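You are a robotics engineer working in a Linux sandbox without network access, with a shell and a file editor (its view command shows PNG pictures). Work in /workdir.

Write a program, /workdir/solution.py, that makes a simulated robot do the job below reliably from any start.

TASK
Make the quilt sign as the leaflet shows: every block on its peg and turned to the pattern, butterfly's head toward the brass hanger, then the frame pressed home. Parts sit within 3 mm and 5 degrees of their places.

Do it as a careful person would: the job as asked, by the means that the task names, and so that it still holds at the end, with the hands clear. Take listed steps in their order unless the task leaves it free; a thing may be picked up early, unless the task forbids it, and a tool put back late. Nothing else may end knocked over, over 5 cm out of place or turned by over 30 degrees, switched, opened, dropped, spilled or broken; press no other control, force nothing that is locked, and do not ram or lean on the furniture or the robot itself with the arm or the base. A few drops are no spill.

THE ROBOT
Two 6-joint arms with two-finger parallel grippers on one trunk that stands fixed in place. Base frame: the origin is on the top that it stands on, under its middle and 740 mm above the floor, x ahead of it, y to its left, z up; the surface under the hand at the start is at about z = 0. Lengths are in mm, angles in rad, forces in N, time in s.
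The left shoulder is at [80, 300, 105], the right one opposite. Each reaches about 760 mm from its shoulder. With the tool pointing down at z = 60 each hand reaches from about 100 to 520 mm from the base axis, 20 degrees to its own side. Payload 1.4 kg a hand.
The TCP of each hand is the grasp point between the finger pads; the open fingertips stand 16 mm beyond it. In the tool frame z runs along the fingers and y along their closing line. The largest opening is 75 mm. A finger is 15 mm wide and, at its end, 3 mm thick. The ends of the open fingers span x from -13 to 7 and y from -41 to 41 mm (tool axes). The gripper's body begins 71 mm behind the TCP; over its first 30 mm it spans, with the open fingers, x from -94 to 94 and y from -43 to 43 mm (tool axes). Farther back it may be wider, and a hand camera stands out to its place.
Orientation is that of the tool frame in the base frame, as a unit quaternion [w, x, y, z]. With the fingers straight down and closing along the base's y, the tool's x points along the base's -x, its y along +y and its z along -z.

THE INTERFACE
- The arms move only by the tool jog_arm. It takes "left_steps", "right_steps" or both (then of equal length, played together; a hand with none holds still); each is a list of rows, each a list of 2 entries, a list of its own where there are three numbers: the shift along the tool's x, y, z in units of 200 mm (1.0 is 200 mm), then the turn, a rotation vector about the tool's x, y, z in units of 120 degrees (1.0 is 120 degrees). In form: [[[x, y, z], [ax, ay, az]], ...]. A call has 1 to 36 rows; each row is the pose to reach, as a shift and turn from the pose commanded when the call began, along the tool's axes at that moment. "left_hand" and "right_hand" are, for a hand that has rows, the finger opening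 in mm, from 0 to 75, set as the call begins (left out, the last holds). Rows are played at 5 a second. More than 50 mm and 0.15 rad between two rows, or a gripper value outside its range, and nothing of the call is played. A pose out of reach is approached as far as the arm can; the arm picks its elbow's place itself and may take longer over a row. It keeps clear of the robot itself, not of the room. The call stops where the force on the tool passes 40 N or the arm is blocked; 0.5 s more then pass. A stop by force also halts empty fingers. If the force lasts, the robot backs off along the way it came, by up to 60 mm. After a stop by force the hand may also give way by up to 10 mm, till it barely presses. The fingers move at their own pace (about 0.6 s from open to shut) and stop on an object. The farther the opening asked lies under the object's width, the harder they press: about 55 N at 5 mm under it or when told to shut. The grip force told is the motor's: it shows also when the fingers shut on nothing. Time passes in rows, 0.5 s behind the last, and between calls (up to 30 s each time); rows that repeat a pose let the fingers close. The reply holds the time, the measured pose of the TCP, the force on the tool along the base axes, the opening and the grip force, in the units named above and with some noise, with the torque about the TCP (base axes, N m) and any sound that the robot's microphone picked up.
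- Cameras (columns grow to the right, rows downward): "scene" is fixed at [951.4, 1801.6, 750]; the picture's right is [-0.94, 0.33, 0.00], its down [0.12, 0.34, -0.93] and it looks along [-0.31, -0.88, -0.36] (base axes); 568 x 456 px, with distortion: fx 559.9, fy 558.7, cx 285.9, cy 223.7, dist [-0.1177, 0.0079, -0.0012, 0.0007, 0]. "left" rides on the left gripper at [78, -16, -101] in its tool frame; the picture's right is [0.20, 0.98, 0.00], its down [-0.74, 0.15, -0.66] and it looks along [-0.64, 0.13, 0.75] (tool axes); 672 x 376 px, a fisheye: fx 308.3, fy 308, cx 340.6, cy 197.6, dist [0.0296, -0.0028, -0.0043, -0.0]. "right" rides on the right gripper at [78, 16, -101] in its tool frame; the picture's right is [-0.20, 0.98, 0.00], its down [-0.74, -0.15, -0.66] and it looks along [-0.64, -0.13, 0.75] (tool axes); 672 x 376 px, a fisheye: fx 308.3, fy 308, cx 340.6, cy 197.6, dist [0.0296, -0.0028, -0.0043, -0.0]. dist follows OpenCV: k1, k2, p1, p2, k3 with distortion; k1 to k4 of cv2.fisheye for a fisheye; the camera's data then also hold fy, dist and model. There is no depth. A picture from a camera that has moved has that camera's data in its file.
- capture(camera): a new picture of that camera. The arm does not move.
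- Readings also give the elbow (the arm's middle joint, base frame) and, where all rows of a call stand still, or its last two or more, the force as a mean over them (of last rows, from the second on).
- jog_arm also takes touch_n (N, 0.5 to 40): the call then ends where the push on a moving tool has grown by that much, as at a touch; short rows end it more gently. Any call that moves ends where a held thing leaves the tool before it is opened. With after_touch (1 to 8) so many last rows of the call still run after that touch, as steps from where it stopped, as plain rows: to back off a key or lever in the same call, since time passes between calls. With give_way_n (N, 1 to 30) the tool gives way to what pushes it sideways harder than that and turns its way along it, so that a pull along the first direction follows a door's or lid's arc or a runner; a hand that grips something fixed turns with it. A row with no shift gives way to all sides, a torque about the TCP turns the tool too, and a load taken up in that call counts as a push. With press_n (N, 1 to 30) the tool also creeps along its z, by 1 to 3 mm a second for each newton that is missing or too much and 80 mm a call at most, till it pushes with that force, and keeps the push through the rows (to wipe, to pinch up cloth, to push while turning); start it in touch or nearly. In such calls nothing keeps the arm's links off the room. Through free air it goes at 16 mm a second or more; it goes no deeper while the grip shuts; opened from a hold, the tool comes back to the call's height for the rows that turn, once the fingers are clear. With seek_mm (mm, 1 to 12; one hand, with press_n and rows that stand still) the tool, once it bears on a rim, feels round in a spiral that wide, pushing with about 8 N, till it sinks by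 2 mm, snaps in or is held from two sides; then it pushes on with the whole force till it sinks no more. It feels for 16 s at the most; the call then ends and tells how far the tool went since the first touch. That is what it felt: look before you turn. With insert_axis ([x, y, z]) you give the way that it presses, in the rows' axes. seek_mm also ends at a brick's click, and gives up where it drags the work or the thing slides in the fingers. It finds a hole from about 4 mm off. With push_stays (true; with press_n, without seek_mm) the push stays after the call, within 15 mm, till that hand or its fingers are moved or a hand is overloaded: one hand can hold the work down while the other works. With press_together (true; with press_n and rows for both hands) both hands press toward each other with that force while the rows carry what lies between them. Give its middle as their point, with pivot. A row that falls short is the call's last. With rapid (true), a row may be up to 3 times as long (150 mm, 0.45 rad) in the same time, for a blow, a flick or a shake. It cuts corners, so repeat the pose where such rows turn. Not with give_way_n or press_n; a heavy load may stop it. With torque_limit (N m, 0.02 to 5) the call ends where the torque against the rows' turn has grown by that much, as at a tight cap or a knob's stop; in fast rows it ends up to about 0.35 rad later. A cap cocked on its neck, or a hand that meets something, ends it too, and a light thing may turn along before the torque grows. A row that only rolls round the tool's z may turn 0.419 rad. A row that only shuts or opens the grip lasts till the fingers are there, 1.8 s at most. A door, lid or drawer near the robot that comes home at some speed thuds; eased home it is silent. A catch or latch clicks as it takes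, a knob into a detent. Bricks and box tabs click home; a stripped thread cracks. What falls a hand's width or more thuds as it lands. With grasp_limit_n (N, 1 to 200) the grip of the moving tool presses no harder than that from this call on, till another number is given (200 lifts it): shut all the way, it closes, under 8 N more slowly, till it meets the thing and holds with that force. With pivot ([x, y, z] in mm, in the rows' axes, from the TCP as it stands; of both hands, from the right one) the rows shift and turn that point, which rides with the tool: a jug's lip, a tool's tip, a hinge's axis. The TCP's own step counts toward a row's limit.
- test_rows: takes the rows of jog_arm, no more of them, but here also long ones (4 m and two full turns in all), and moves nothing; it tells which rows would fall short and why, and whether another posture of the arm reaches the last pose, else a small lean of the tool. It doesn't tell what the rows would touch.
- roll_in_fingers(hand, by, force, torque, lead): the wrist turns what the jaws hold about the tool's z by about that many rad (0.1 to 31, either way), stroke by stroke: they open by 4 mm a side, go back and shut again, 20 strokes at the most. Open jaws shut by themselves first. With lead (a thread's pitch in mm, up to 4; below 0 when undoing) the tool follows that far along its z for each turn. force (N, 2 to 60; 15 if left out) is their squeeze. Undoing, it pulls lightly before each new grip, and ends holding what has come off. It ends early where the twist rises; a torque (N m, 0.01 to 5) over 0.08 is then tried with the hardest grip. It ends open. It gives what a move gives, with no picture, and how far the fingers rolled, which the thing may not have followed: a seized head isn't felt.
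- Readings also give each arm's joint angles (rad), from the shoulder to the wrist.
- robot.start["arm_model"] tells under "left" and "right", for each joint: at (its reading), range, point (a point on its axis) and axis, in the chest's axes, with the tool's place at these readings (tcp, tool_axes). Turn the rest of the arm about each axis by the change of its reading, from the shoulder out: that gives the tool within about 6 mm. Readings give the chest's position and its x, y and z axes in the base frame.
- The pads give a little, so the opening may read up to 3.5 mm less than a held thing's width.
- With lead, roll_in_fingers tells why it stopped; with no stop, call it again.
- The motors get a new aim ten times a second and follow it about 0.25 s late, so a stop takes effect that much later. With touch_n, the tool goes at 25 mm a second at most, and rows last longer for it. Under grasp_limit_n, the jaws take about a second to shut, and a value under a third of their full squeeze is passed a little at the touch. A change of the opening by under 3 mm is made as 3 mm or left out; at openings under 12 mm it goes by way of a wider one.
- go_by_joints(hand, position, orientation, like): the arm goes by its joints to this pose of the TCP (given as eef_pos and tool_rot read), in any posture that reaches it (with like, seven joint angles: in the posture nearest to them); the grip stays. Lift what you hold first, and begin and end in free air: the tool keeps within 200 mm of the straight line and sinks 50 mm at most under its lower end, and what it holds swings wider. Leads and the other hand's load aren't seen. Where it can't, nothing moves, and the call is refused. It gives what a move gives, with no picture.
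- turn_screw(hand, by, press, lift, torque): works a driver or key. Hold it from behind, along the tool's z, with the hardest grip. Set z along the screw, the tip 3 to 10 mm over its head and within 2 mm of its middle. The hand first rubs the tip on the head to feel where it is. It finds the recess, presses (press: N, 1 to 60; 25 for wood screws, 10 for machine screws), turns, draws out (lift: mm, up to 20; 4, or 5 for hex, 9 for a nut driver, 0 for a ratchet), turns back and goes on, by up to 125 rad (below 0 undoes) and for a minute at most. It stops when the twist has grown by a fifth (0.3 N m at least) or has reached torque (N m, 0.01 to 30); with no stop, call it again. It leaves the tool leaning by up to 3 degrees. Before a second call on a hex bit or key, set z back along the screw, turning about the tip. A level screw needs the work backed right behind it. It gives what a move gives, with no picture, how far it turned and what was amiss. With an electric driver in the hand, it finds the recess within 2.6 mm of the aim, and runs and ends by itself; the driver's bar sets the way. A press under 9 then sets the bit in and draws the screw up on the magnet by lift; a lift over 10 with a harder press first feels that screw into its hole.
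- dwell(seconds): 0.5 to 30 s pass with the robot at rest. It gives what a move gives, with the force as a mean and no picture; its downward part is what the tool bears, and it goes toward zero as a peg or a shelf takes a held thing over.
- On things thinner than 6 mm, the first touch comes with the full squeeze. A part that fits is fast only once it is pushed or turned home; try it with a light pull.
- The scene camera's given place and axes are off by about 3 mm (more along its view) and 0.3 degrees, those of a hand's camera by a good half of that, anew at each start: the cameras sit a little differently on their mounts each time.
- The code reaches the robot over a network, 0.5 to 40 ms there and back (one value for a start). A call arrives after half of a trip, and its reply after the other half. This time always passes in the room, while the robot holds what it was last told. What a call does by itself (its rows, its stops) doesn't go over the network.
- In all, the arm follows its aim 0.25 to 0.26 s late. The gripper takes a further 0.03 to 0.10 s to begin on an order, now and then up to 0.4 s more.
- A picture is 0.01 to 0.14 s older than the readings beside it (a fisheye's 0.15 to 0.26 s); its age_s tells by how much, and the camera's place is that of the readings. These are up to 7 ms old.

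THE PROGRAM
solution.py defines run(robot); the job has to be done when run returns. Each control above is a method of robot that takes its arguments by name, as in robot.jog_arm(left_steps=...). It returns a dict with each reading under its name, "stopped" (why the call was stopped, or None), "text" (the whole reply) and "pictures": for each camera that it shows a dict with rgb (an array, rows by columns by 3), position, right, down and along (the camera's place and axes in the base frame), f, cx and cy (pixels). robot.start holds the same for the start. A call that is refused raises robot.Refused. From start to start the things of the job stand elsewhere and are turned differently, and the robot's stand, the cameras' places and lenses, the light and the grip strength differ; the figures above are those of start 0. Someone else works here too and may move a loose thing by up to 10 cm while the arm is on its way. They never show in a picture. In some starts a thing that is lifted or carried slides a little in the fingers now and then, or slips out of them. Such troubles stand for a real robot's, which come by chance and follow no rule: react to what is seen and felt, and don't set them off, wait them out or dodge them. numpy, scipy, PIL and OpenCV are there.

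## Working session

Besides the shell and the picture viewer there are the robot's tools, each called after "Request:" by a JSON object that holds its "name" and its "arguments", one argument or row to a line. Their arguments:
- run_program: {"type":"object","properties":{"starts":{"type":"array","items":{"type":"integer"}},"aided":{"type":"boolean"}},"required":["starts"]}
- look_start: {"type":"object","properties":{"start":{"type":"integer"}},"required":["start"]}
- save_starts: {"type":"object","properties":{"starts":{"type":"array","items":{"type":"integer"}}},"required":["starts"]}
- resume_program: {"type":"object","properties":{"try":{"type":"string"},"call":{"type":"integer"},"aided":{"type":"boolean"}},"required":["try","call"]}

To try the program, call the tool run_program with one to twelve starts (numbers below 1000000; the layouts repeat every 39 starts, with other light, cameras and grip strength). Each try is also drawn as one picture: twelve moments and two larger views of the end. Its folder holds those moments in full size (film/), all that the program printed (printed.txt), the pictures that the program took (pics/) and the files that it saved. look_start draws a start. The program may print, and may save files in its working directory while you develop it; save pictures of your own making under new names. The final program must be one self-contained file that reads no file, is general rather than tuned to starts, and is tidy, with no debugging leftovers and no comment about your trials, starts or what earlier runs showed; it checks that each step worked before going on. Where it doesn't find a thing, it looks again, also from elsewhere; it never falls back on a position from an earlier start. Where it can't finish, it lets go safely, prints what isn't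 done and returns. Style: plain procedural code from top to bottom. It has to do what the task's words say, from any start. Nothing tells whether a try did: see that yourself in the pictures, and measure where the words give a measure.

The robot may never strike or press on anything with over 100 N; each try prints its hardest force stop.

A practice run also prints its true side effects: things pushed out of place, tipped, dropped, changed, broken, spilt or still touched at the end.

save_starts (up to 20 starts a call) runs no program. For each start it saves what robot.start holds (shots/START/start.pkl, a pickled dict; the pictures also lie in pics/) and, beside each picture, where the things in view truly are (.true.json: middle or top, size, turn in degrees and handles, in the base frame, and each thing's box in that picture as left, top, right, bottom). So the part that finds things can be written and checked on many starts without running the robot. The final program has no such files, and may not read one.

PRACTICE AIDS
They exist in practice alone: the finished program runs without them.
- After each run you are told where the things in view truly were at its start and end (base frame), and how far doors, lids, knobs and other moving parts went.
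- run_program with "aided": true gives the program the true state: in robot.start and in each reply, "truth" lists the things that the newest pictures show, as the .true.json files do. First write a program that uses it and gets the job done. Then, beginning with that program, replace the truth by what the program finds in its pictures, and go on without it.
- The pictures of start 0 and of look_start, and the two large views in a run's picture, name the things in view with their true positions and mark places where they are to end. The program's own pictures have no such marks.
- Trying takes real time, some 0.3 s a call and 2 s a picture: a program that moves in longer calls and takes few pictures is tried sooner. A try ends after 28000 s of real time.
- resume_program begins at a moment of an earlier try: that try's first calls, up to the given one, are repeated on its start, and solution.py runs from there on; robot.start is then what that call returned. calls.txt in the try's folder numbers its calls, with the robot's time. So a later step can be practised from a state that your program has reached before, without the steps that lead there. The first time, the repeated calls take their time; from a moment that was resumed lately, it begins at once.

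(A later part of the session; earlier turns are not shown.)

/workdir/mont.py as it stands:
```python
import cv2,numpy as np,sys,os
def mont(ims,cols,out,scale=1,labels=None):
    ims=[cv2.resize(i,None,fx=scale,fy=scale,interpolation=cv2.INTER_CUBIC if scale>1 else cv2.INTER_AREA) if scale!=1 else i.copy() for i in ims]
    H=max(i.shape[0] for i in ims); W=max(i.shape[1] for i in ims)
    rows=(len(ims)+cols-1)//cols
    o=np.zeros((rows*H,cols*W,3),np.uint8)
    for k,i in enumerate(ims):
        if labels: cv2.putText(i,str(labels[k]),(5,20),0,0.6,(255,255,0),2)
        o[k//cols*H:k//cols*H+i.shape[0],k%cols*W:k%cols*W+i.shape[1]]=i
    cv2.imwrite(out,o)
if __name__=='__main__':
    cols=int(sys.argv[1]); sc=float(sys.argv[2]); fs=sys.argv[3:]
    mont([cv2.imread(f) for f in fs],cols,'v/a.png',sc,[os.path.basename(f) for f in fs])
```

View /workdir/v/a.png

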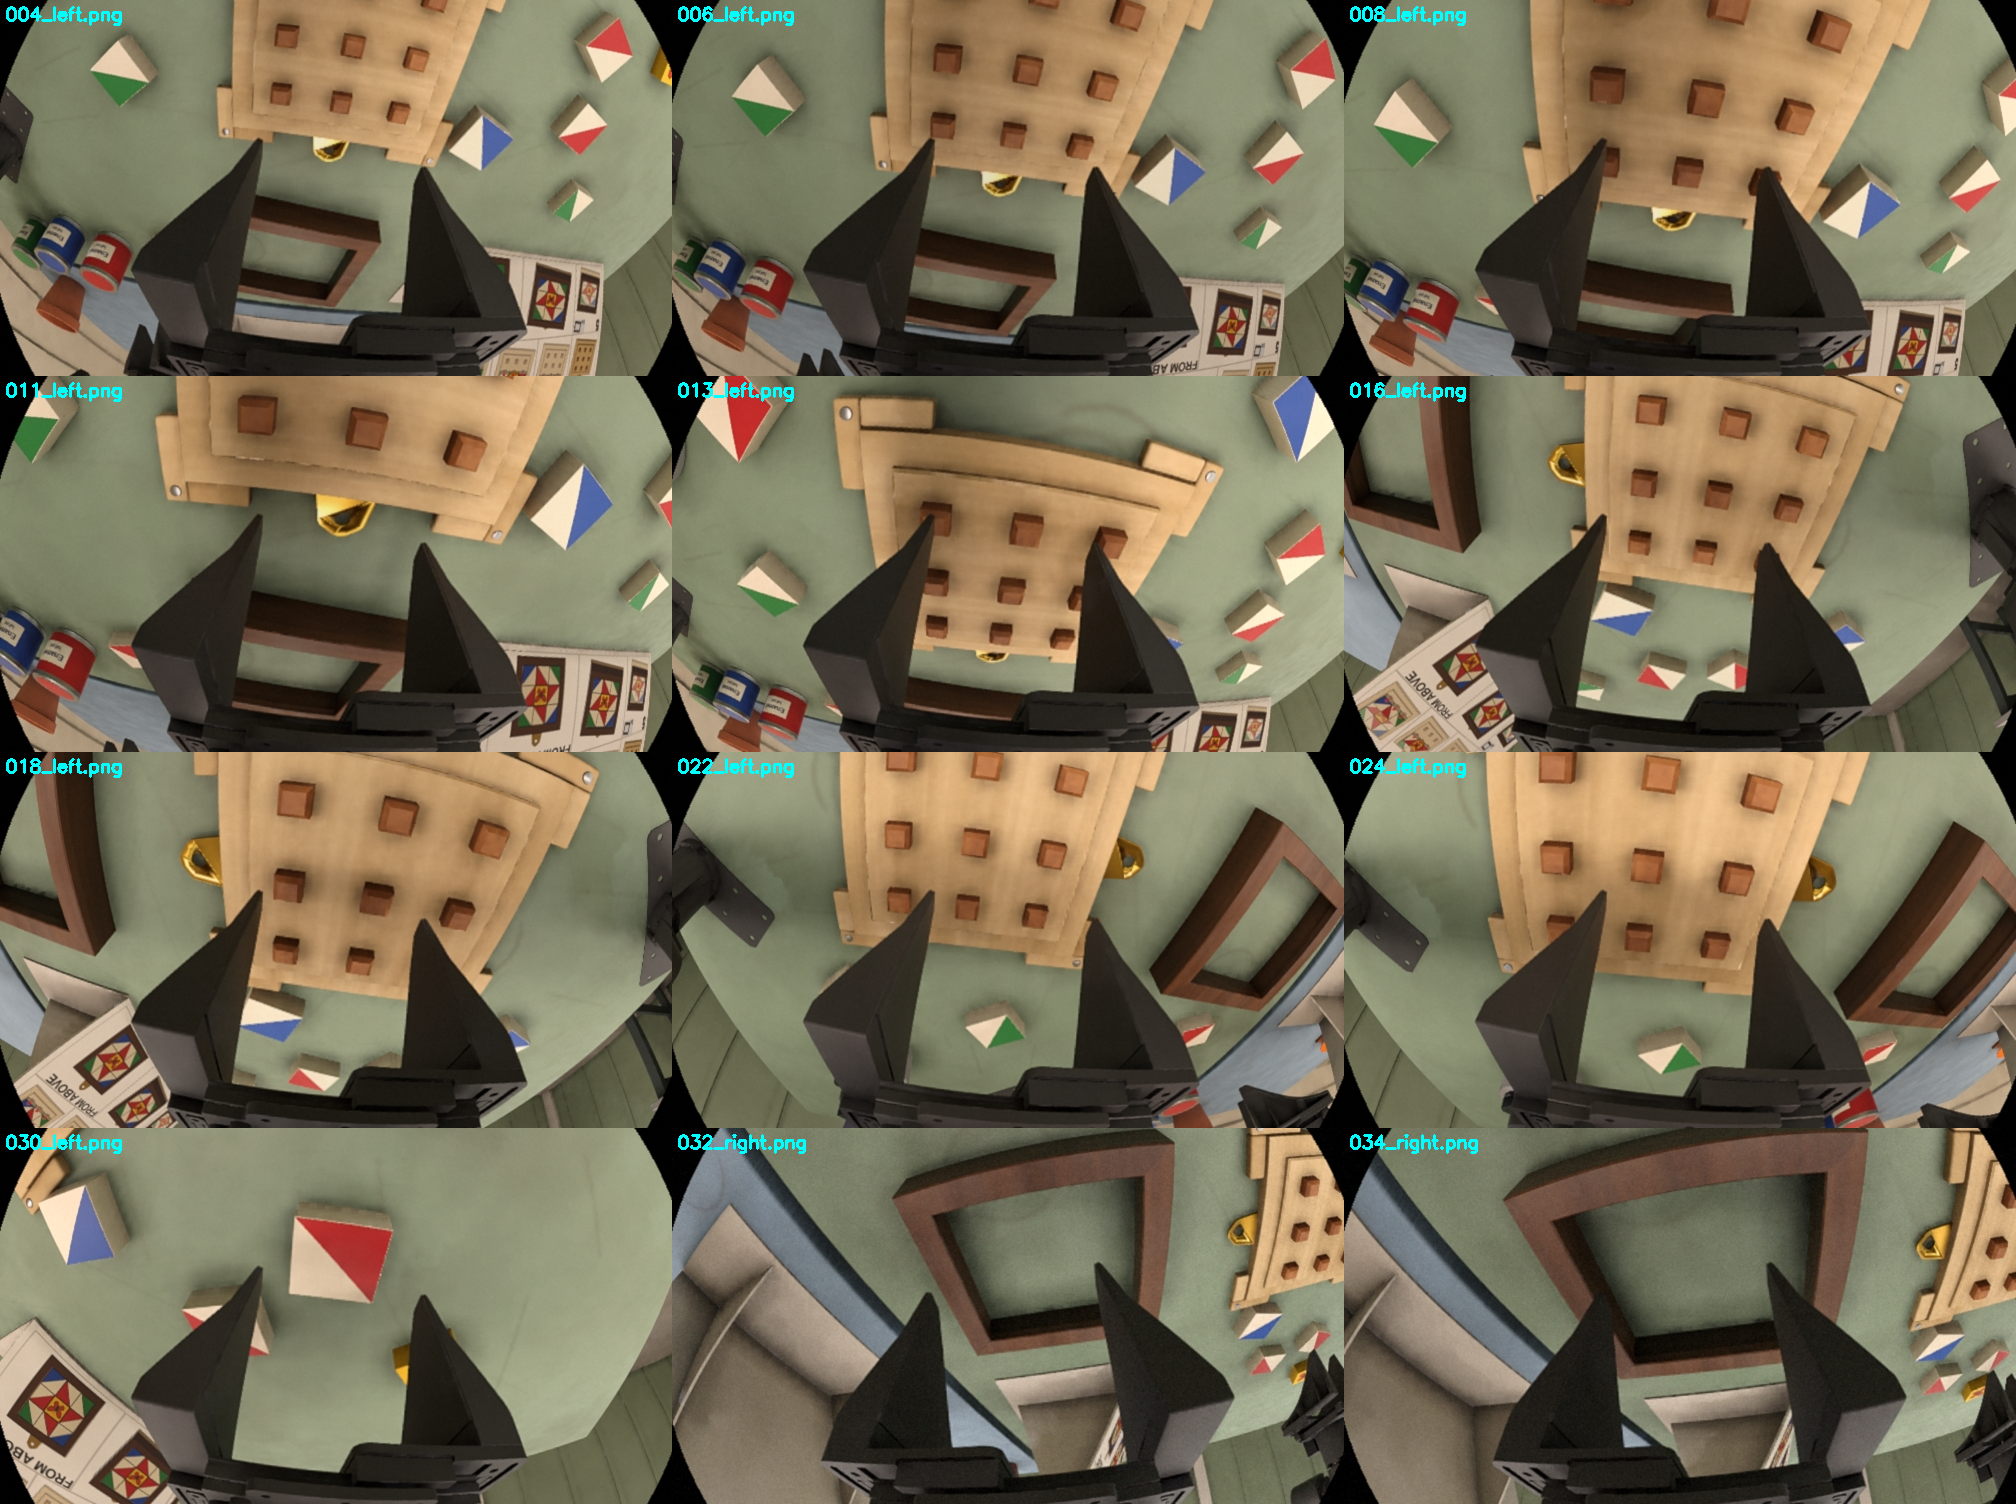

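```bash
cd /workdir; python3 -c "
import cv2,numpy as np
P='runs/004_start0/pics/'
a=cv2.imread(P+'013_left.png')[0:310,140:580]; b=cv2.imread(P+'011_left.png')[0:200,140:580]
cv2.imwrite('v/a.png',np.vstack([cv2.resize(x,None,fx=3.2,fy=3.2,interpolation=cv2.INTER_CUBIC) for x in (a,b)]))
"
```

```text
(no output)
```

View /workdir/v/a.png

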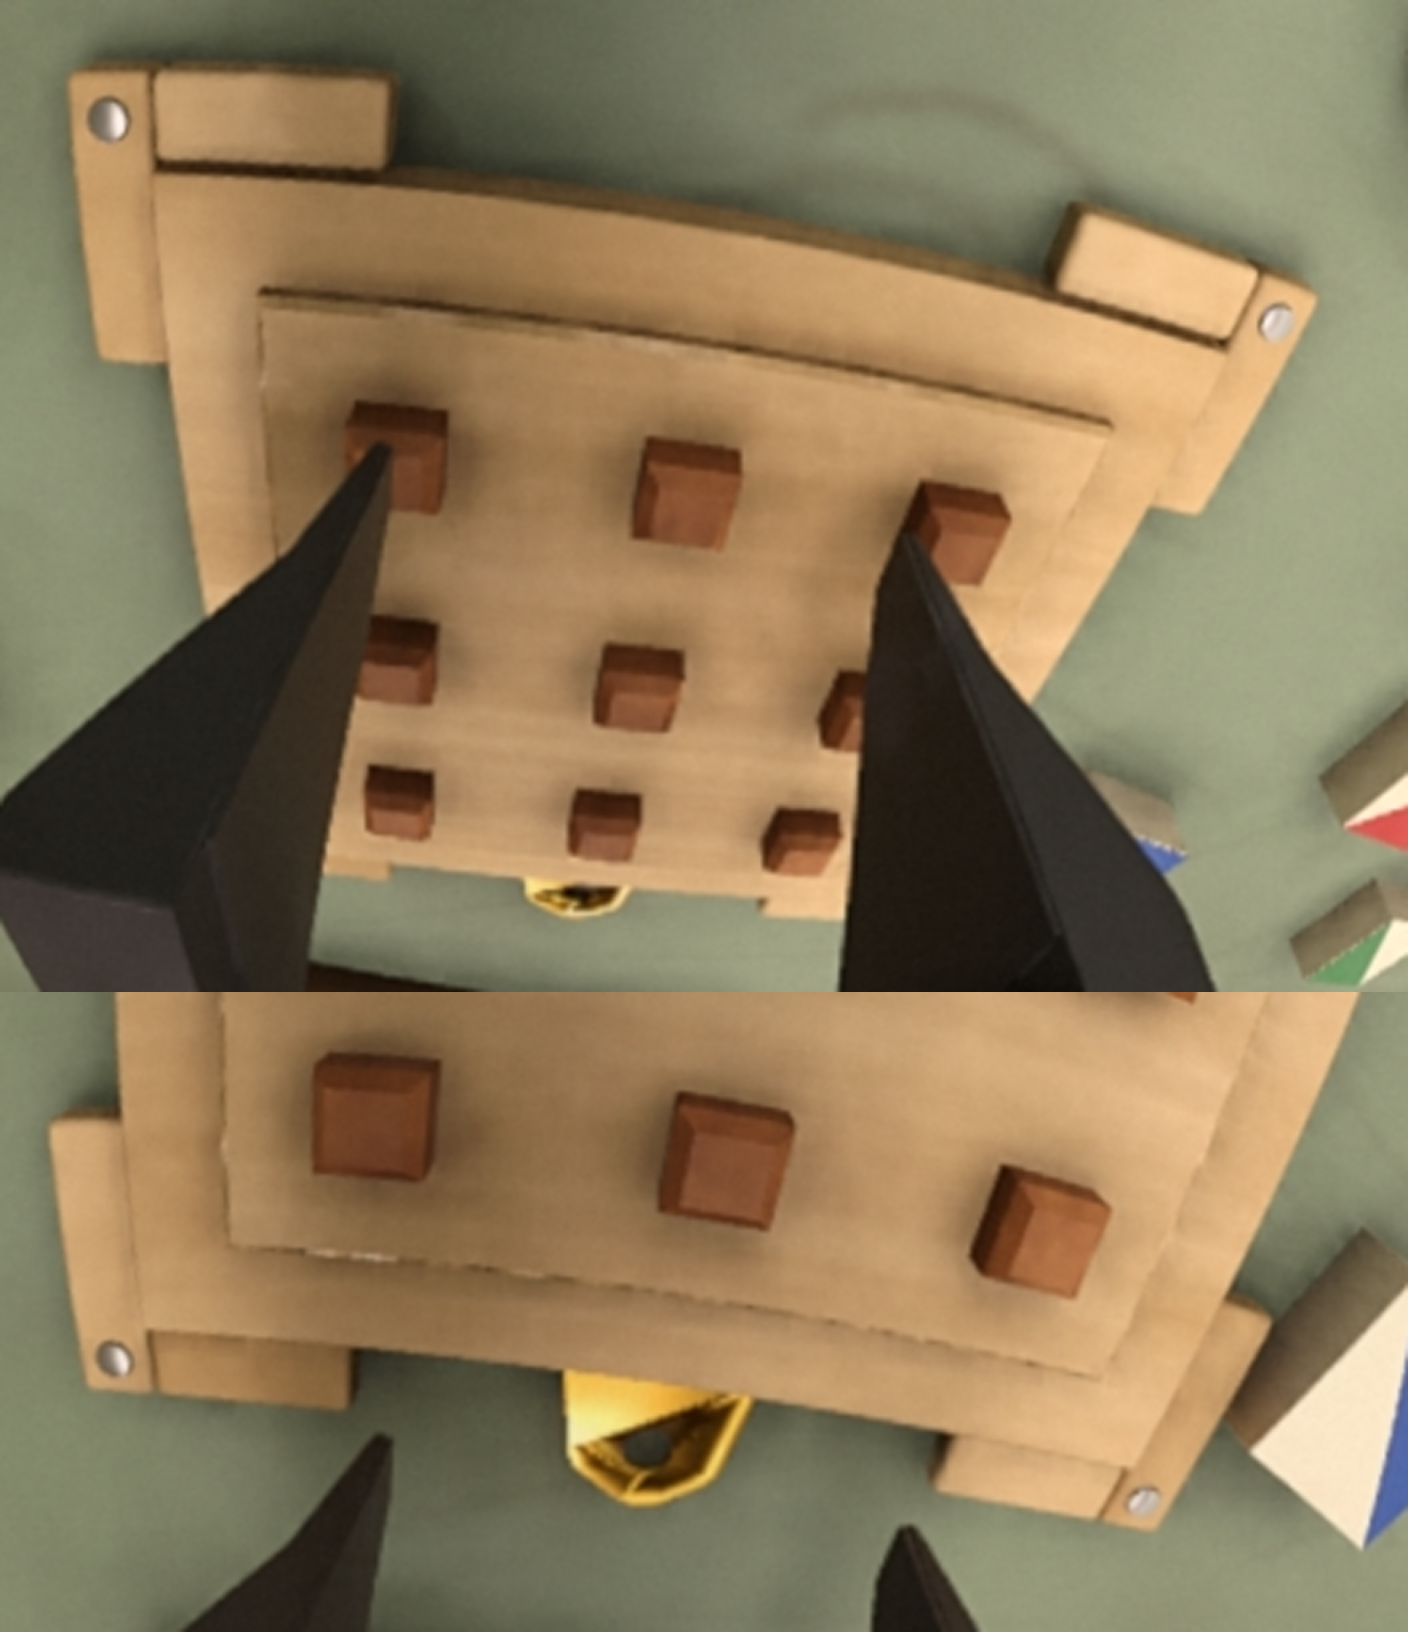

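```bash
cd /workdir; cat > dev/util.py <<'E'
import pickle,numpy as np,cv2,sys
sys.path.insert(0,'/workdir')
from mont import mont
from scipy.spatial.transform import Rotation as Rot
np.set_printoptions(precision=2,suppress=True,linewidth=200)
def load(run):
    import glob
    d=glob.glob(f'/workdir/runs/{run:03d}_*')[0] if isinstance(run,int) else run
    out=[]
    with open(d+'/log.pkl','rb') as f:
        while True:
            try: out.append(pickle.load(f))
            except (EOFError,pickle.UnpicklingError): break
    return out
def shot(s): return pickle.load(open(f'/workdir/shots/{s}/start.pkl','rb'))
E
python3 - <<'E'
import sys; sys.path.insert(0,'dev')
from util import *
L=load(4)
print(L[2][3].keys()); print(L[2][3].get('truth')[:2]); print(L[1][3].keys())
for s in range(0,40,3):
    d=shot(s)
    for h in ['left','right']:
        p=d['pictures'][h]; m=d['arm_model'][h]
        R=np.array(m['tool_axes']).T; t=np.array(d[h+'_eef_pos'])
        C=np.array([p['right'],p['down'],p['along']]).T
        with np.printoptions(precision=4):
            print(s,h,(R.T@(p['position']-t)).round(1),(R.T@C).T.ravel(),p['f'],p['fy'],p['cx'],p['cy'],p['dist'])
E
python3 - <<'E'
import sys; sys.path.insert(0,'/workdir/dev')
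from util import *
mont([shot(s)['pictures'][h]['rgb'][...,::-1] for s in range(1,40,2) for h in [['left','right'][(s//2)%2]]],4,'/workdir/v/a.png',0.7)
E
```

```text
dict_keys(['stopped', 'text', 'taken', 'truth', 'pictures'])
[{'name': 'blue quilt block', 'centre': [269.0, 356.0, 10.0], 'size': [48.0, 48.0, 20.0], 'yaw': -164.0, 'tilt': 0, 'foot_top_z': [0.0, 20.0]}, {'name': 'red quilt block', 'centre': [396.0, 350.0, 10.0], 'size': [48.0, 48.0, 20.0], 'yaw': 106.0, 'tilt': 0, 'foot_top_z': [0.0, 20.0]}]
dict_keys(['stopped', 'text', 'clock', 'left_eef_pos', 'left_tool_rot', 'left_ft_force', 'left_wrist_torque', 'left_finger_gap', 'left_finger_force', 'left_joint angles', 'left_elbow', 'right_eef_pos', 'right_tool_rot', 'right_ft_force', 'right_wrist_torque', 'right_finger_gap', 'right_finger_force', 'right_joint angles', 'right_elbow', 'chest position', 'chest axes', 'truth', 'pictures'])
0 left [  77.6  -16.2 -102. ] [ 0.2032  0.9792 -0.0002 -0.7376  0.1528 -0.6577 -0.644   0.1337  0.7533] 308.3 308.0 340.6 197.6 [ 0.0296 -0.0028 -0.0043 -0.    ]
0 right [  76.8   16.2 -101.6] [-0.2026  0.9791 -0.0006 -0.7377 -0.153  -0.6575 -0.6439 -0.1329  0.7535] 308.3 308.0 340.6 197.6 [ 0.0296 -0.0028 -0.0043 -0.    ]
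3 left [  77.8  -16.2 -101.9] [ 0.2038  0.9789 -0.0006 -0.7377  0.1532 -0.6574 -0.6436  0.1344  0.7534] 308.3 308.0 340.6 197.6 [ 0.0296 -0.0028 -0.0043 -0.    ]
3 right [  78.    15.7 -101.7] [-0.2016  0.9795 -0.0008 -0.7382 -0.1524 -0.657  -0.6436 -0.132   0.7538] 308.3 308.0 340.6 197.6 [ 0.0296 -0.0028 -0.0043 -0.    ]
6 left [  77.6  -16.1 -102.1] [ 0.2033  0.9791 -0.0002 -0.7387  0.1533 -0.6563 -0.6427  0.1336  0.7544] 308.3 308.0 340.6 197.6 [ 0.0296 -0.0028 -0.0043 -0.    ]
6 right [  78.2   16.5 -101.6] [-0.2023  0.9793 -0.0001 -0.7389 -0.1527 -0.6563 -0.6427 -0.1327  0.7544] 308.3 308.0 340.6 197.6 [ 0.0296 -0.0028 -0.0043 -0.    ]
9 left [  77.9  -16.  -101.8] [ 0.203   0.9792  0.0009 -0.7381  0.1537 -0.657  -0.6435  0.1327  0.7539] 308.3 308.0 340.6 197.6 [ 0.0296 -0.0028 -0.0043 -0.    ]
9 right [  77.9   15.4 -101.4] [-0.203   0.9792  0.0007 -0.7382 -0.1526 -0.657  -0.6432 -0.1339  0.7538] 308.3 308.0 340.6 197.6 [ 0.0296 -0.0028 -0.0043 -0.    ]
12 left [  77.6  -16.2 -101.8] [ 0.2017  0.9795 -0.0025 -0.7393  0.1506 -0.6564 -0.6426  0.1341  0.7544] 308.3 308.0 340.6 197.6 [ 0.0296 -0.0028 -0.0043 -0.    ]
12 right [  77.7   16.7 -101.9] [-0.2042  0.9788 -0.0016 -0.7388 -0.1552 -0.6558 -0.6423 -0.1326  0.7549] 308.3 308.0 340.6 197.6 [ 0.0296 -0.0028 -0.0043 -0.    ]
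15 left [  77.6  -16.2 -101.8] [ 0.2021  0.9794  0.     -0.7382  0.1524 -0.6573 -0.6438  0.1328  0.7536] 308.3 308.0 340.6 197.6 [ 0.0296 -0.0028 -0.0043 -0.    ]
15 right [  77.3   16.7 -101.7] [-0.204   0.9789 -0.0007 -0.7378 -0.1542 -0.6572 -0.6434 -0.1338  0.7536] 308.3 308.0 340.6 197.6 [ 0.0296 -0.0028 -0.0043 -0.    ]
18 left [  77.7  -16.  -102. ] [ 0.2032  0.9791 -0.0012 -0.7373  0.1522 -0.6583 -0.6444  0.1347  0.7526] 308.3 308.0 340.6 197.6 [ 0.0296 -0.0028 -0.0043 -0.    ]
18 right [  78.2   16.4 -101.3] [-0.2025  0.9792 -0.0023 -0.7372 -0.1541 -0.6579 -0.6446 -0.1315  0.7531] 308.3 308.0 340.6 197.6 [ 0.0296 -0.0028 -0.0043 -0.    ]
21 left [  77.6  -16.  -102. ] [ 0.2018  0.9795 -0.0016 -0.7388  0.1513 -0.6568 -0.6429  0.1337  0.7542] 308.3 308.0 340.6 197.6 [ 0.0296 -0.0028 -0.0043 -0.    ]
21 right [  78.3   16.7 -101.8] [-0.2039  0.979  -0.0011 -0.7383 -0.1546 -0.6565 -0.6428 -0.133   0.7544] 308.3 308.0 340.6 197.6 [ 0.0296 -0.0028 -0.0043 -0.    ]
24 left [  77.8  -16.  -101.8] [ 0.2013  0.9795  0.0001 -0.7381  0.1518 -0.6573 -0.6439  0.1324  0.7536] 308.3 308.0 340.6 197.6 [ 0.0296 -0.0028 -0.0043 -0.    ]
24 right [  78.    15.4 -101.4] [-0.2042  0.9789 -0.0004 -0.7378 -0.154  -0.6573 -0.6435 -0.1339  0.7537] 308.3 308.0 340.6 197.6 [ 0.0296 -0.0028 -0.0043 -0.    ]
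27 left [  77.7  -16.2 -102.1] [ 0.2033  0.9791  0.0001 -0.7388  0.1536 -0.6562 -0.6426  0.1333  0.7545] 308.3 308.0 340.6 197.6 [ 0.0296 -0.0028 -0.0043 -0.    ]
27 right [  76.8   16.1 -101.5] [-0.2024  0.9793  0.0001 -0.7391 -0.1526 -0.656  -0.6424 -0.1328  0.7547] 308.3 308.0 340.6 197.6 [ 0.0296 -0.0028 -0.0043 -0.    ]
30 left [  77.6  -16.1 -102. ] [ 0.2023  0.9794 -0.0014 -0.7387  0.1515 -0.6568 -0.6429  0.1338  0.7542] 308.3 308.0 340.6 197.6 [ 0.0296 -0.0028 -0.0043 -0.    ]
30 right [  78.6   15.7 -101.9] [-0.2033  0.9791 -0.0011 -0.7387 -0.1542 -0.6562 -0.6427 -0.1327  0.7545] 308.3 308.0 340.6 197.6 [ 0.0296 -0.0028 -0.0043 -0.    ]
33 left [  77.8  -16.2 -101.9] [ 0.2022  0.9794 -0.0005 -0.7393  0.1522 -0.6559 -0.6423  0.1331  0.7548] 308.3 308.0 340.6 197.6 [ 0.0296 -0.0028 -0.0043 -0.    ]
33 right [  77.4   15.4 -101.7] [-0.2037  0.9789  0.0002 -0.7392 -0.1538 -0.6557 -0.6418 -0.1337  0.7551] 308.3 308.0 340.6 197.6 [ 0.0296 -0.0028 -0.0043 -0.    ]
36 left [  77.7  -16.2 -102.2] [ 0.2034  0.9791  0.0002 -0.7391  0.1536 -0.6559 -0.6422  0.1333  0.7548] 308.3 308.0 340.6 197.6 [ 0.0296 -0.0028 -0.0043 -0.    ]
36 right [  77.1   15.7 -101.5] [-0.2026  0.9794  0.0001 -0.7394 -0.1528 -0.6558 -0.6421 -0.1329  0.755 ] 308.3 308.0 340.6 197.6 [ 0.0296 -0.0028 -0.0043 -0.    ]
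39 left [  77.5  -16.  -101.6] [ 0.2034  0.9791  0.0009 -0.7388  0.154  -0.6561 -0.6426  0.1329  0.7546] 308.3 308.0 340.6 197.6 [ 0.0296 -0.0028 -0.0043 -0.    ]
39 right [  78.    16.4 -101.5] [-0.2023  0.9792  0.0012 -0.7389 -0.1517 -0.6565 -0.6427 -0.1338  0.7543] 308.3 308.0 340.6 197.6 [ 0.0296 -0.0028 -0.0043 -0.    ]
```

View /workdir/v/a.png

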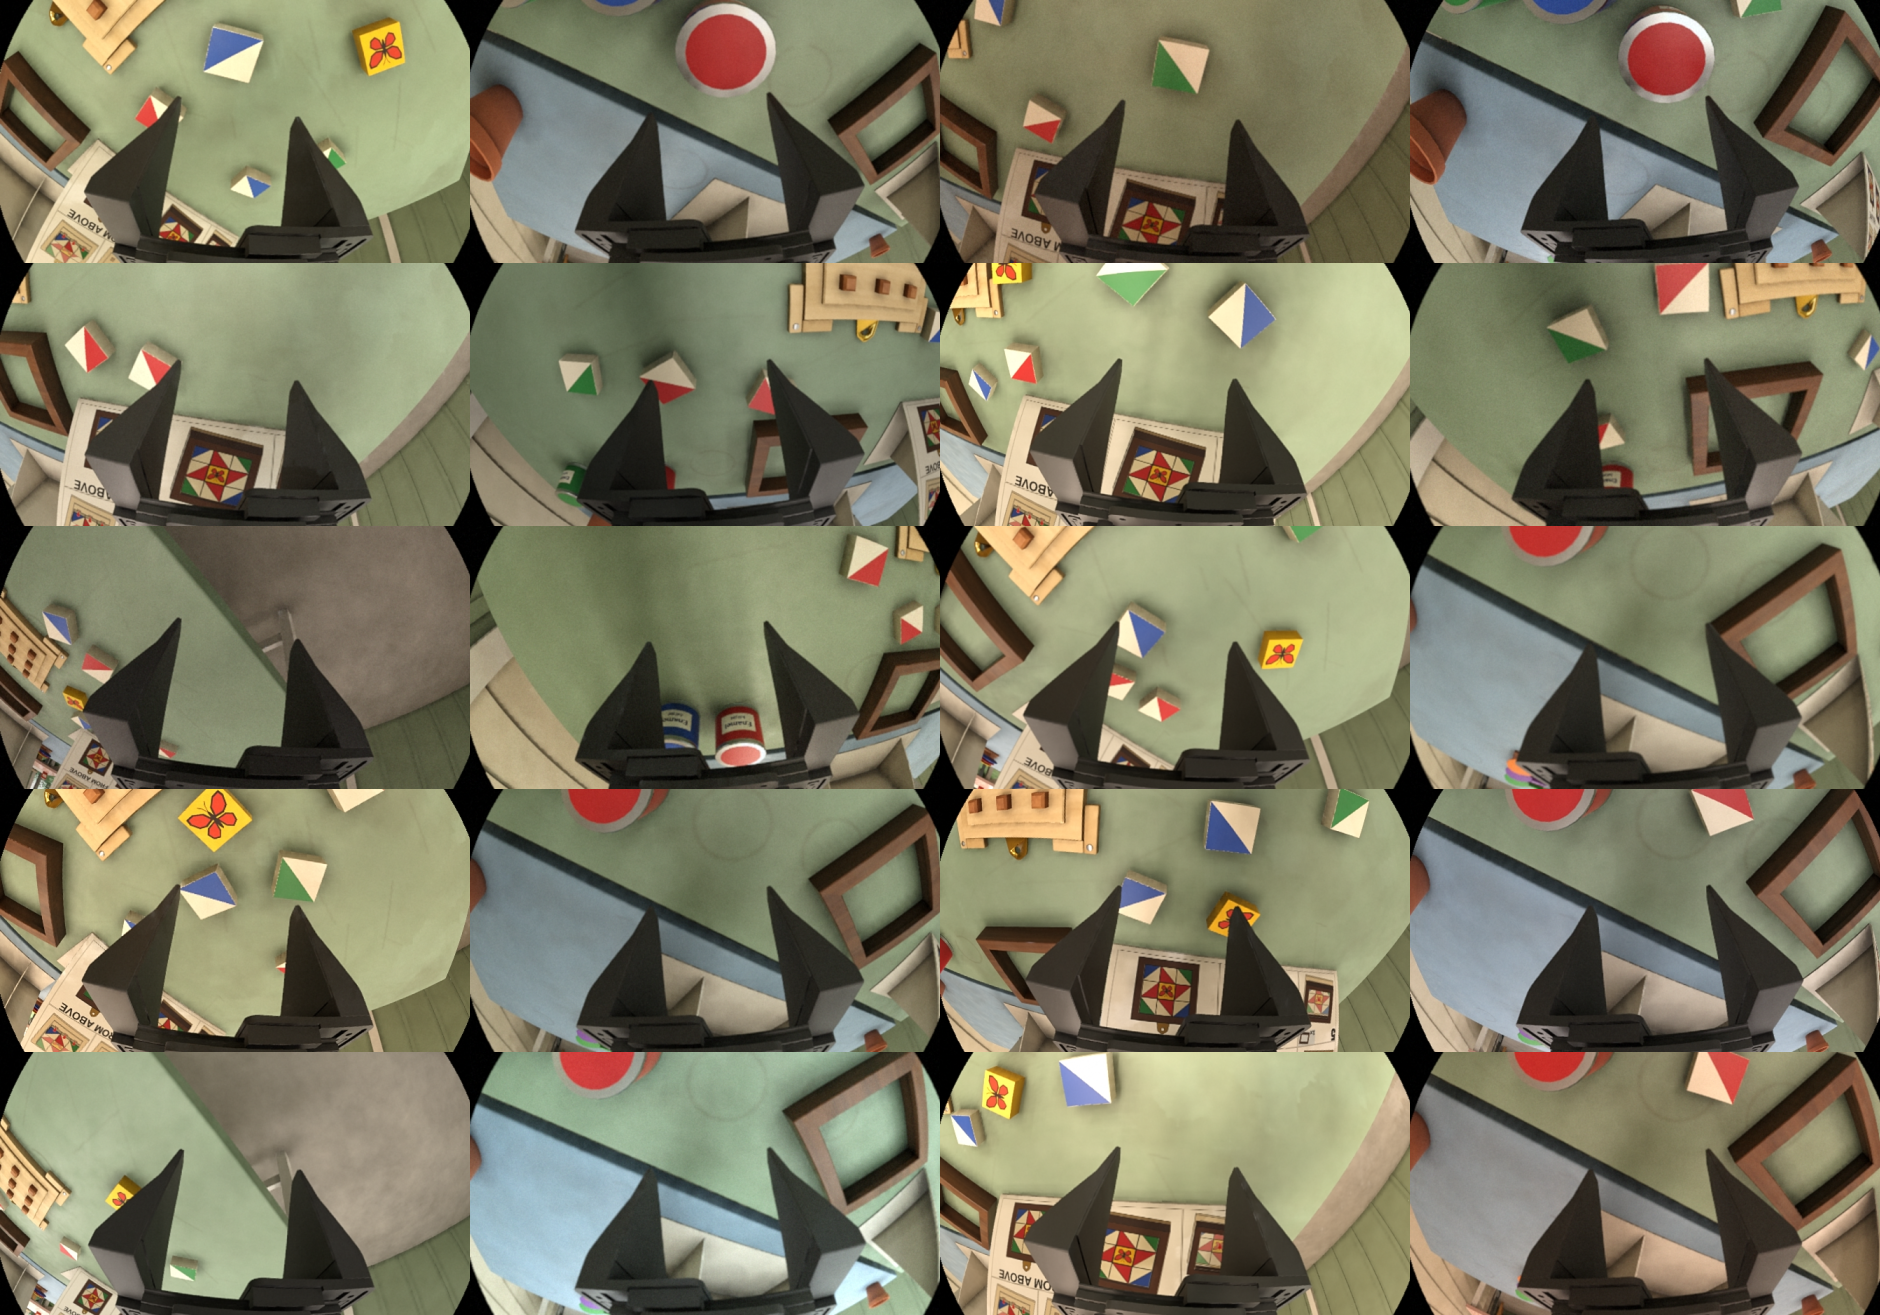

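```bash
cd /workdir; cat > dev/chroma.py <<'E'
from util import *
ims=[]
for s in [0,5,11,13,15,25,35,37,33,39,1,21]:
  for h in ['left']:
    if s in(11,15,39): h='right'
    rgb=shot(s)['pictures'][h]['rgb']
    f=cv2.GaussianBlur(rgb.astype(np.float32),(0,0),0.8)+8
    L=np.log(f); u=L[...,0]-L[...,1]; v=L[...,2]-L[...,1]
    m=(u<0.03)&(u>-0.4)&(v<-0.04)&(v>-0.5)&(f[...,1]>55)
    t=np.median(f[m],0); print(s,h,t-8,np.median(u[m]).round(2),np.median(v[m]).round(2),m.mean().round(2))
    u-=np.median(u[m]); v-=np.median(v[m])
    o=np.full((400,500,3),40,np.uint8)
    x=np.clip((u*160+170).astype(int),0,499); y=np.clip((-v*160+200).astype(int),0,399)
    for k in np.arange(-1,2.1,0.25):
        cv2.line(o,(int(k*160+170),0),(int(k*160+170),400),(70,70,70) if k%1 else (110,110,110)); cv2.line(o,(0,int(200-k*160)),(500,int(200-k*160)),(70,70,70) if k%1 else (110,110,110))
    g=np.hypot(cv2.Sobel(f,-1,1,0),cv2.Sobel(f,-1,0,1)).sum(-1)<90
    o[y[g],x[g]]=rgb[g][:,::-1]
    ims.append(o)
mont(ims,4,'/workdir/v/a.png',labels=[0,5,11,13,15,25,35,37,33,39,1,21])
E
cd dev; python3 chroma.py
```

```text
0 left [140.21 143.81 115.11] -0.03 -0.21 0.58
5 left [127.92 125.36  93.14] 0.02 -0.28 0.23
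11 right [108.42 119.46  93.89] -0.09 -0.22 0.56
13 left [180.29 185.17 139.38] -0.02 -0.26 0.58
15 right [122.85 130.33  98.59] -0.05 -0.26 0.54
25 left [166.12 166.71 124.63] -0.0 -0.28 0.57
35 left [181.78 195.46 161.51] -0.07 -0.18 0.69
37 left [184.91 186.25 140.04] -0.0 -0.27 0.52
33 left [165.34 178.03 143.75] -0.07 -0.2 0.42
39 right [137.5  134.63 100.87] 0.02 -0.27 0.13
1 left [162.07 171.49 128.28] -0.05 -0.28 0.62
21 left [166.3  171.47 133.23] -0.03 -0.24 0.61
```

View /workdir/v/a.png

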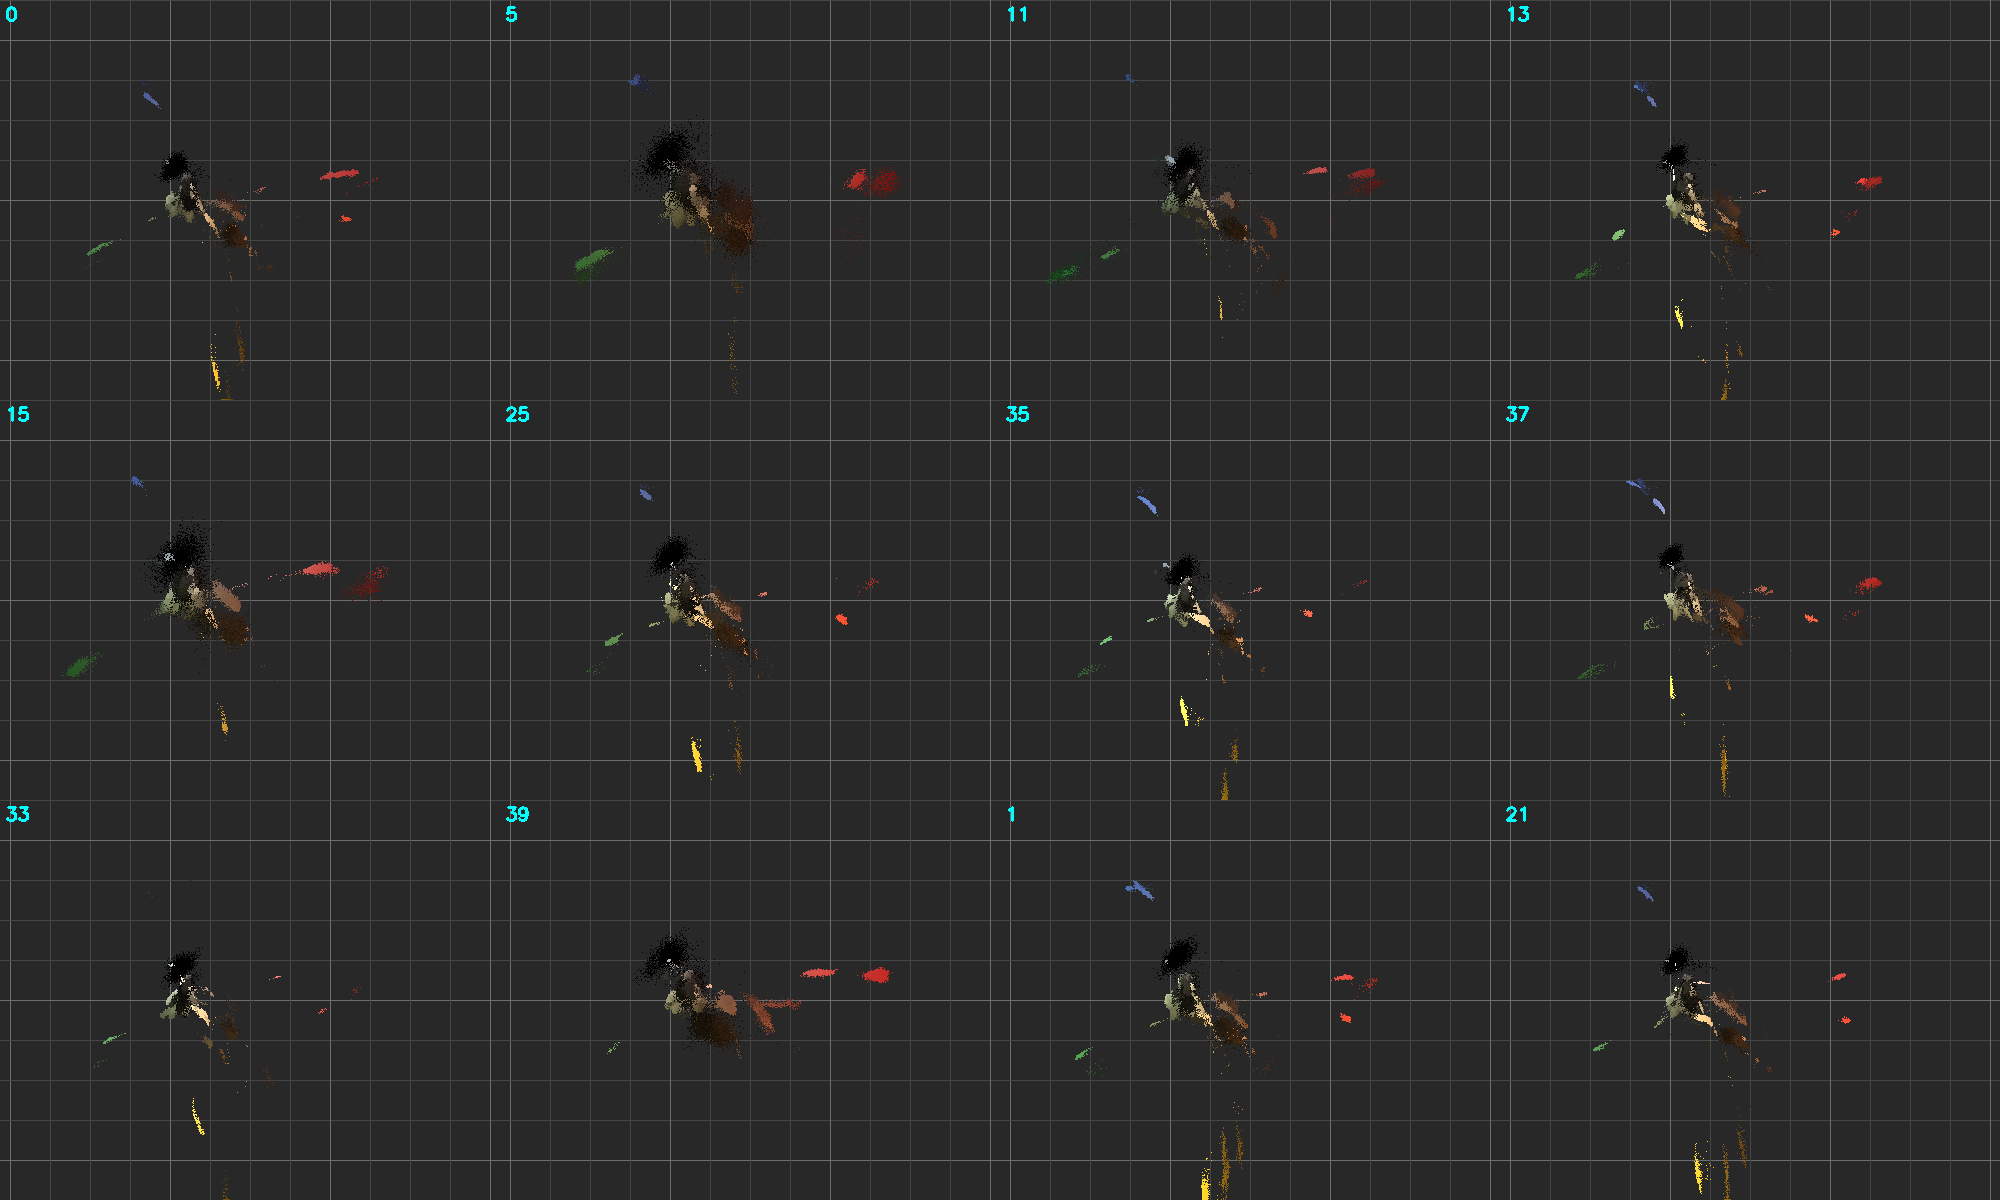

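```bash
cd /workdir; cat > dev/cam.py <<'E'
import numpy as np, cv2
from scipy.spatial.transform import Rotation as Rot
def pose(R,p):
    T=np.eye(4); T[:3,:3]=R; T[:3,3]=p; return T
def inv(T): return pose(T[:3,:3].T,-T[:3,:3].T@T[:3,3])
def app(T,X): return np.asarray(X)@T[:3,:3].T+T[:3,3]
def flat(x,y,z,yaw): return pose(Rot.from_rotvec([0,0,yaw]).as_matrix(),[x,y,z])
def twist(v): return pose(Rot.from_rotvec(v[3:6]).as_matrix(),v[:3])
def untwist(T): return np.r_[T[:3,3],Rot.from_matrix(T[:3,:3]).as_rotvec()]
def campose(pic):
    return pose(Rot.from_matrix(np.array([pic['right'],pic['down'],pic['along']]).T).as_matrix(),pic['position'])
def project(pic,X):
    k=pic['dist']; r=np.hypot(X[...,0],X[...,1])+1e-9; t=np.arctan2(r,X[...,2]); t2=t*t
    d=t*(1+t2*(k[0]+t2*(k[1]+t2*(k[2]+t2*k[3]))))/r
    return np.stack([pic['cx']+pic['f']*d*X[...,0],pic['cy']+pic['fy']*d*X[...,1]],-1)
def rays(pic,uv):
    uv=np.asarray(uv,float); k=pic['dist']; x=(uv[...,0]-pic['cx'])/pic['f']; y=(uv[...,1]-pic['cy'])/pic['fy']; d=np.hypot(x,y)+1e-9; t=d.copy()
    for _ in range(6):
        t2=t*t; t=d/(1+t2*(k[0]+t2*(k[1]+t2*(k[2]+t2*k[3]))))
    return np.stack([np.sin(t)*x/d,np.sin(t)*y/d,np.cos(t)],-1)
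def samp(img,uv):
    s=uv.shape[:-1]; m=uv.reshape(s[0],-1,2).astype(np.float32)
    return cv2.remap(img,m[...,0],m[...,1],cv2.INTER_LINEAR,borderMode=cv2.BORDER_REPLICATE).reshape(s+img.shape[2:])
E
cat > dev/cal1.py <<'E'
from util import *; from cam import *
from scipy.optimize import least_squares
L=load(4)
B=flat(298,127,0,np.radians(-135))
views=[]
last=None
for n,name,kw,r in L:
    if name in('jog_arm','go_by_joints'): last=r
    if name=='capture' and kw['camera']=='left' and n<=23: views.append((n,r['pictures']['left'],last))
pegs=np.array([[x,y,24] for x in(-50,0,50) for y in (-50,0,50)],float)
out=[];init={}
for n,pic,rd in views:
    f=cv2.GaussianBlur(pic['rgb'].astype(np.float32),(0,0),0.8)+8; Lg=np.log(f); u=Lg[...,0]-Lg[...,1]
    m=((u>0.42)&(Lg[...,2]-Lg[...,1]<-0.12)&(Lg[...,2]-Lg[...,1]>-0.8)).astype(np.uint8)
    m=cv2.morphologyEx(m,cv2.MORPH_OPEN,np.ones((3,3)))
    k,lab,st,cen=cv2.connectedComponentsWithStats(m)
    c=np.array([cen[i] for i in range(1,k) if 200<st[i,4]<2000 and st[i,1]>0 and st[i,4]>0.65*st[i,2]*st[i,3] and 0.8<st[i,2]/st[i,3]<1.25])
    T=inv(campose(pic))@B
    pr=project(pic,app(T,pegs))
    d=np.linalg.norm(pr[:,None]-c[None],axis=2); j=d.argmin(0); ok=d.min(0)<28
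    res=least_squares(lambda v:np.r_[(project(pic,app(twist(v)@T,pegs[j[ok]]))-c[ok]).ravel(),v[:3]/10,v[3:]/0.06],np.zeros(6))
    print(n,len(c),ok.sum(),res.x[:3],np.degrees(res.x[3:]),np.abs(res.fun).max())
    init[n]=twist(res.x)@T
    im=pic['rgb'][...,::-1].copy()
    for p in pr: cv2.circle(im,tuple(int(a) for a in p),3,(255,0,0),-1)
    for p in project(pic,app(init[n],pegs)): cv2.circle(im,tuple(int(a) for a in p),3,(0,255,0),-1)
    out.append(im)
pickle.dump((views,init),open('cal1.pkl','wb'))
mont(out,3,'/workdir/v/a.png',0.8)
E
cd dev; python3 cal1.py
```

```text
2 6 4 [-4.23  4.36 24.66] [-0.81 -0.46 -2.56] 2.466108743713642
4 6 4 [ 4.87  6.14 22.65] [-1.38 -0.53 -2.49] 2.264684711681281
6 6 1 [-2.26  6.36  1.61] [-2.75 -1.08  0.42] 0.8010840259664775
8 5 0 [0. 0. 0.] [0. 0. 0.] 0.0
10 3 0 [0. 0. 0.] [0. 0. 0.] 0.0
12 8 3 [ 1.74  9.57 30.41] [-1.39  0.14 -2.55] 3.040991762269969
14 8 0 [0. 0. 0.] [0. 0. 0.] 0.0
16 8 0 [0. 0. 0.] [0. 0. 0.] 0.0
19 6 0 [0. 0. 0.] [0. 0. 0.] 0.0
21 7 0 [0. 0. 0.] [0. 0. 0.] 0.0
```

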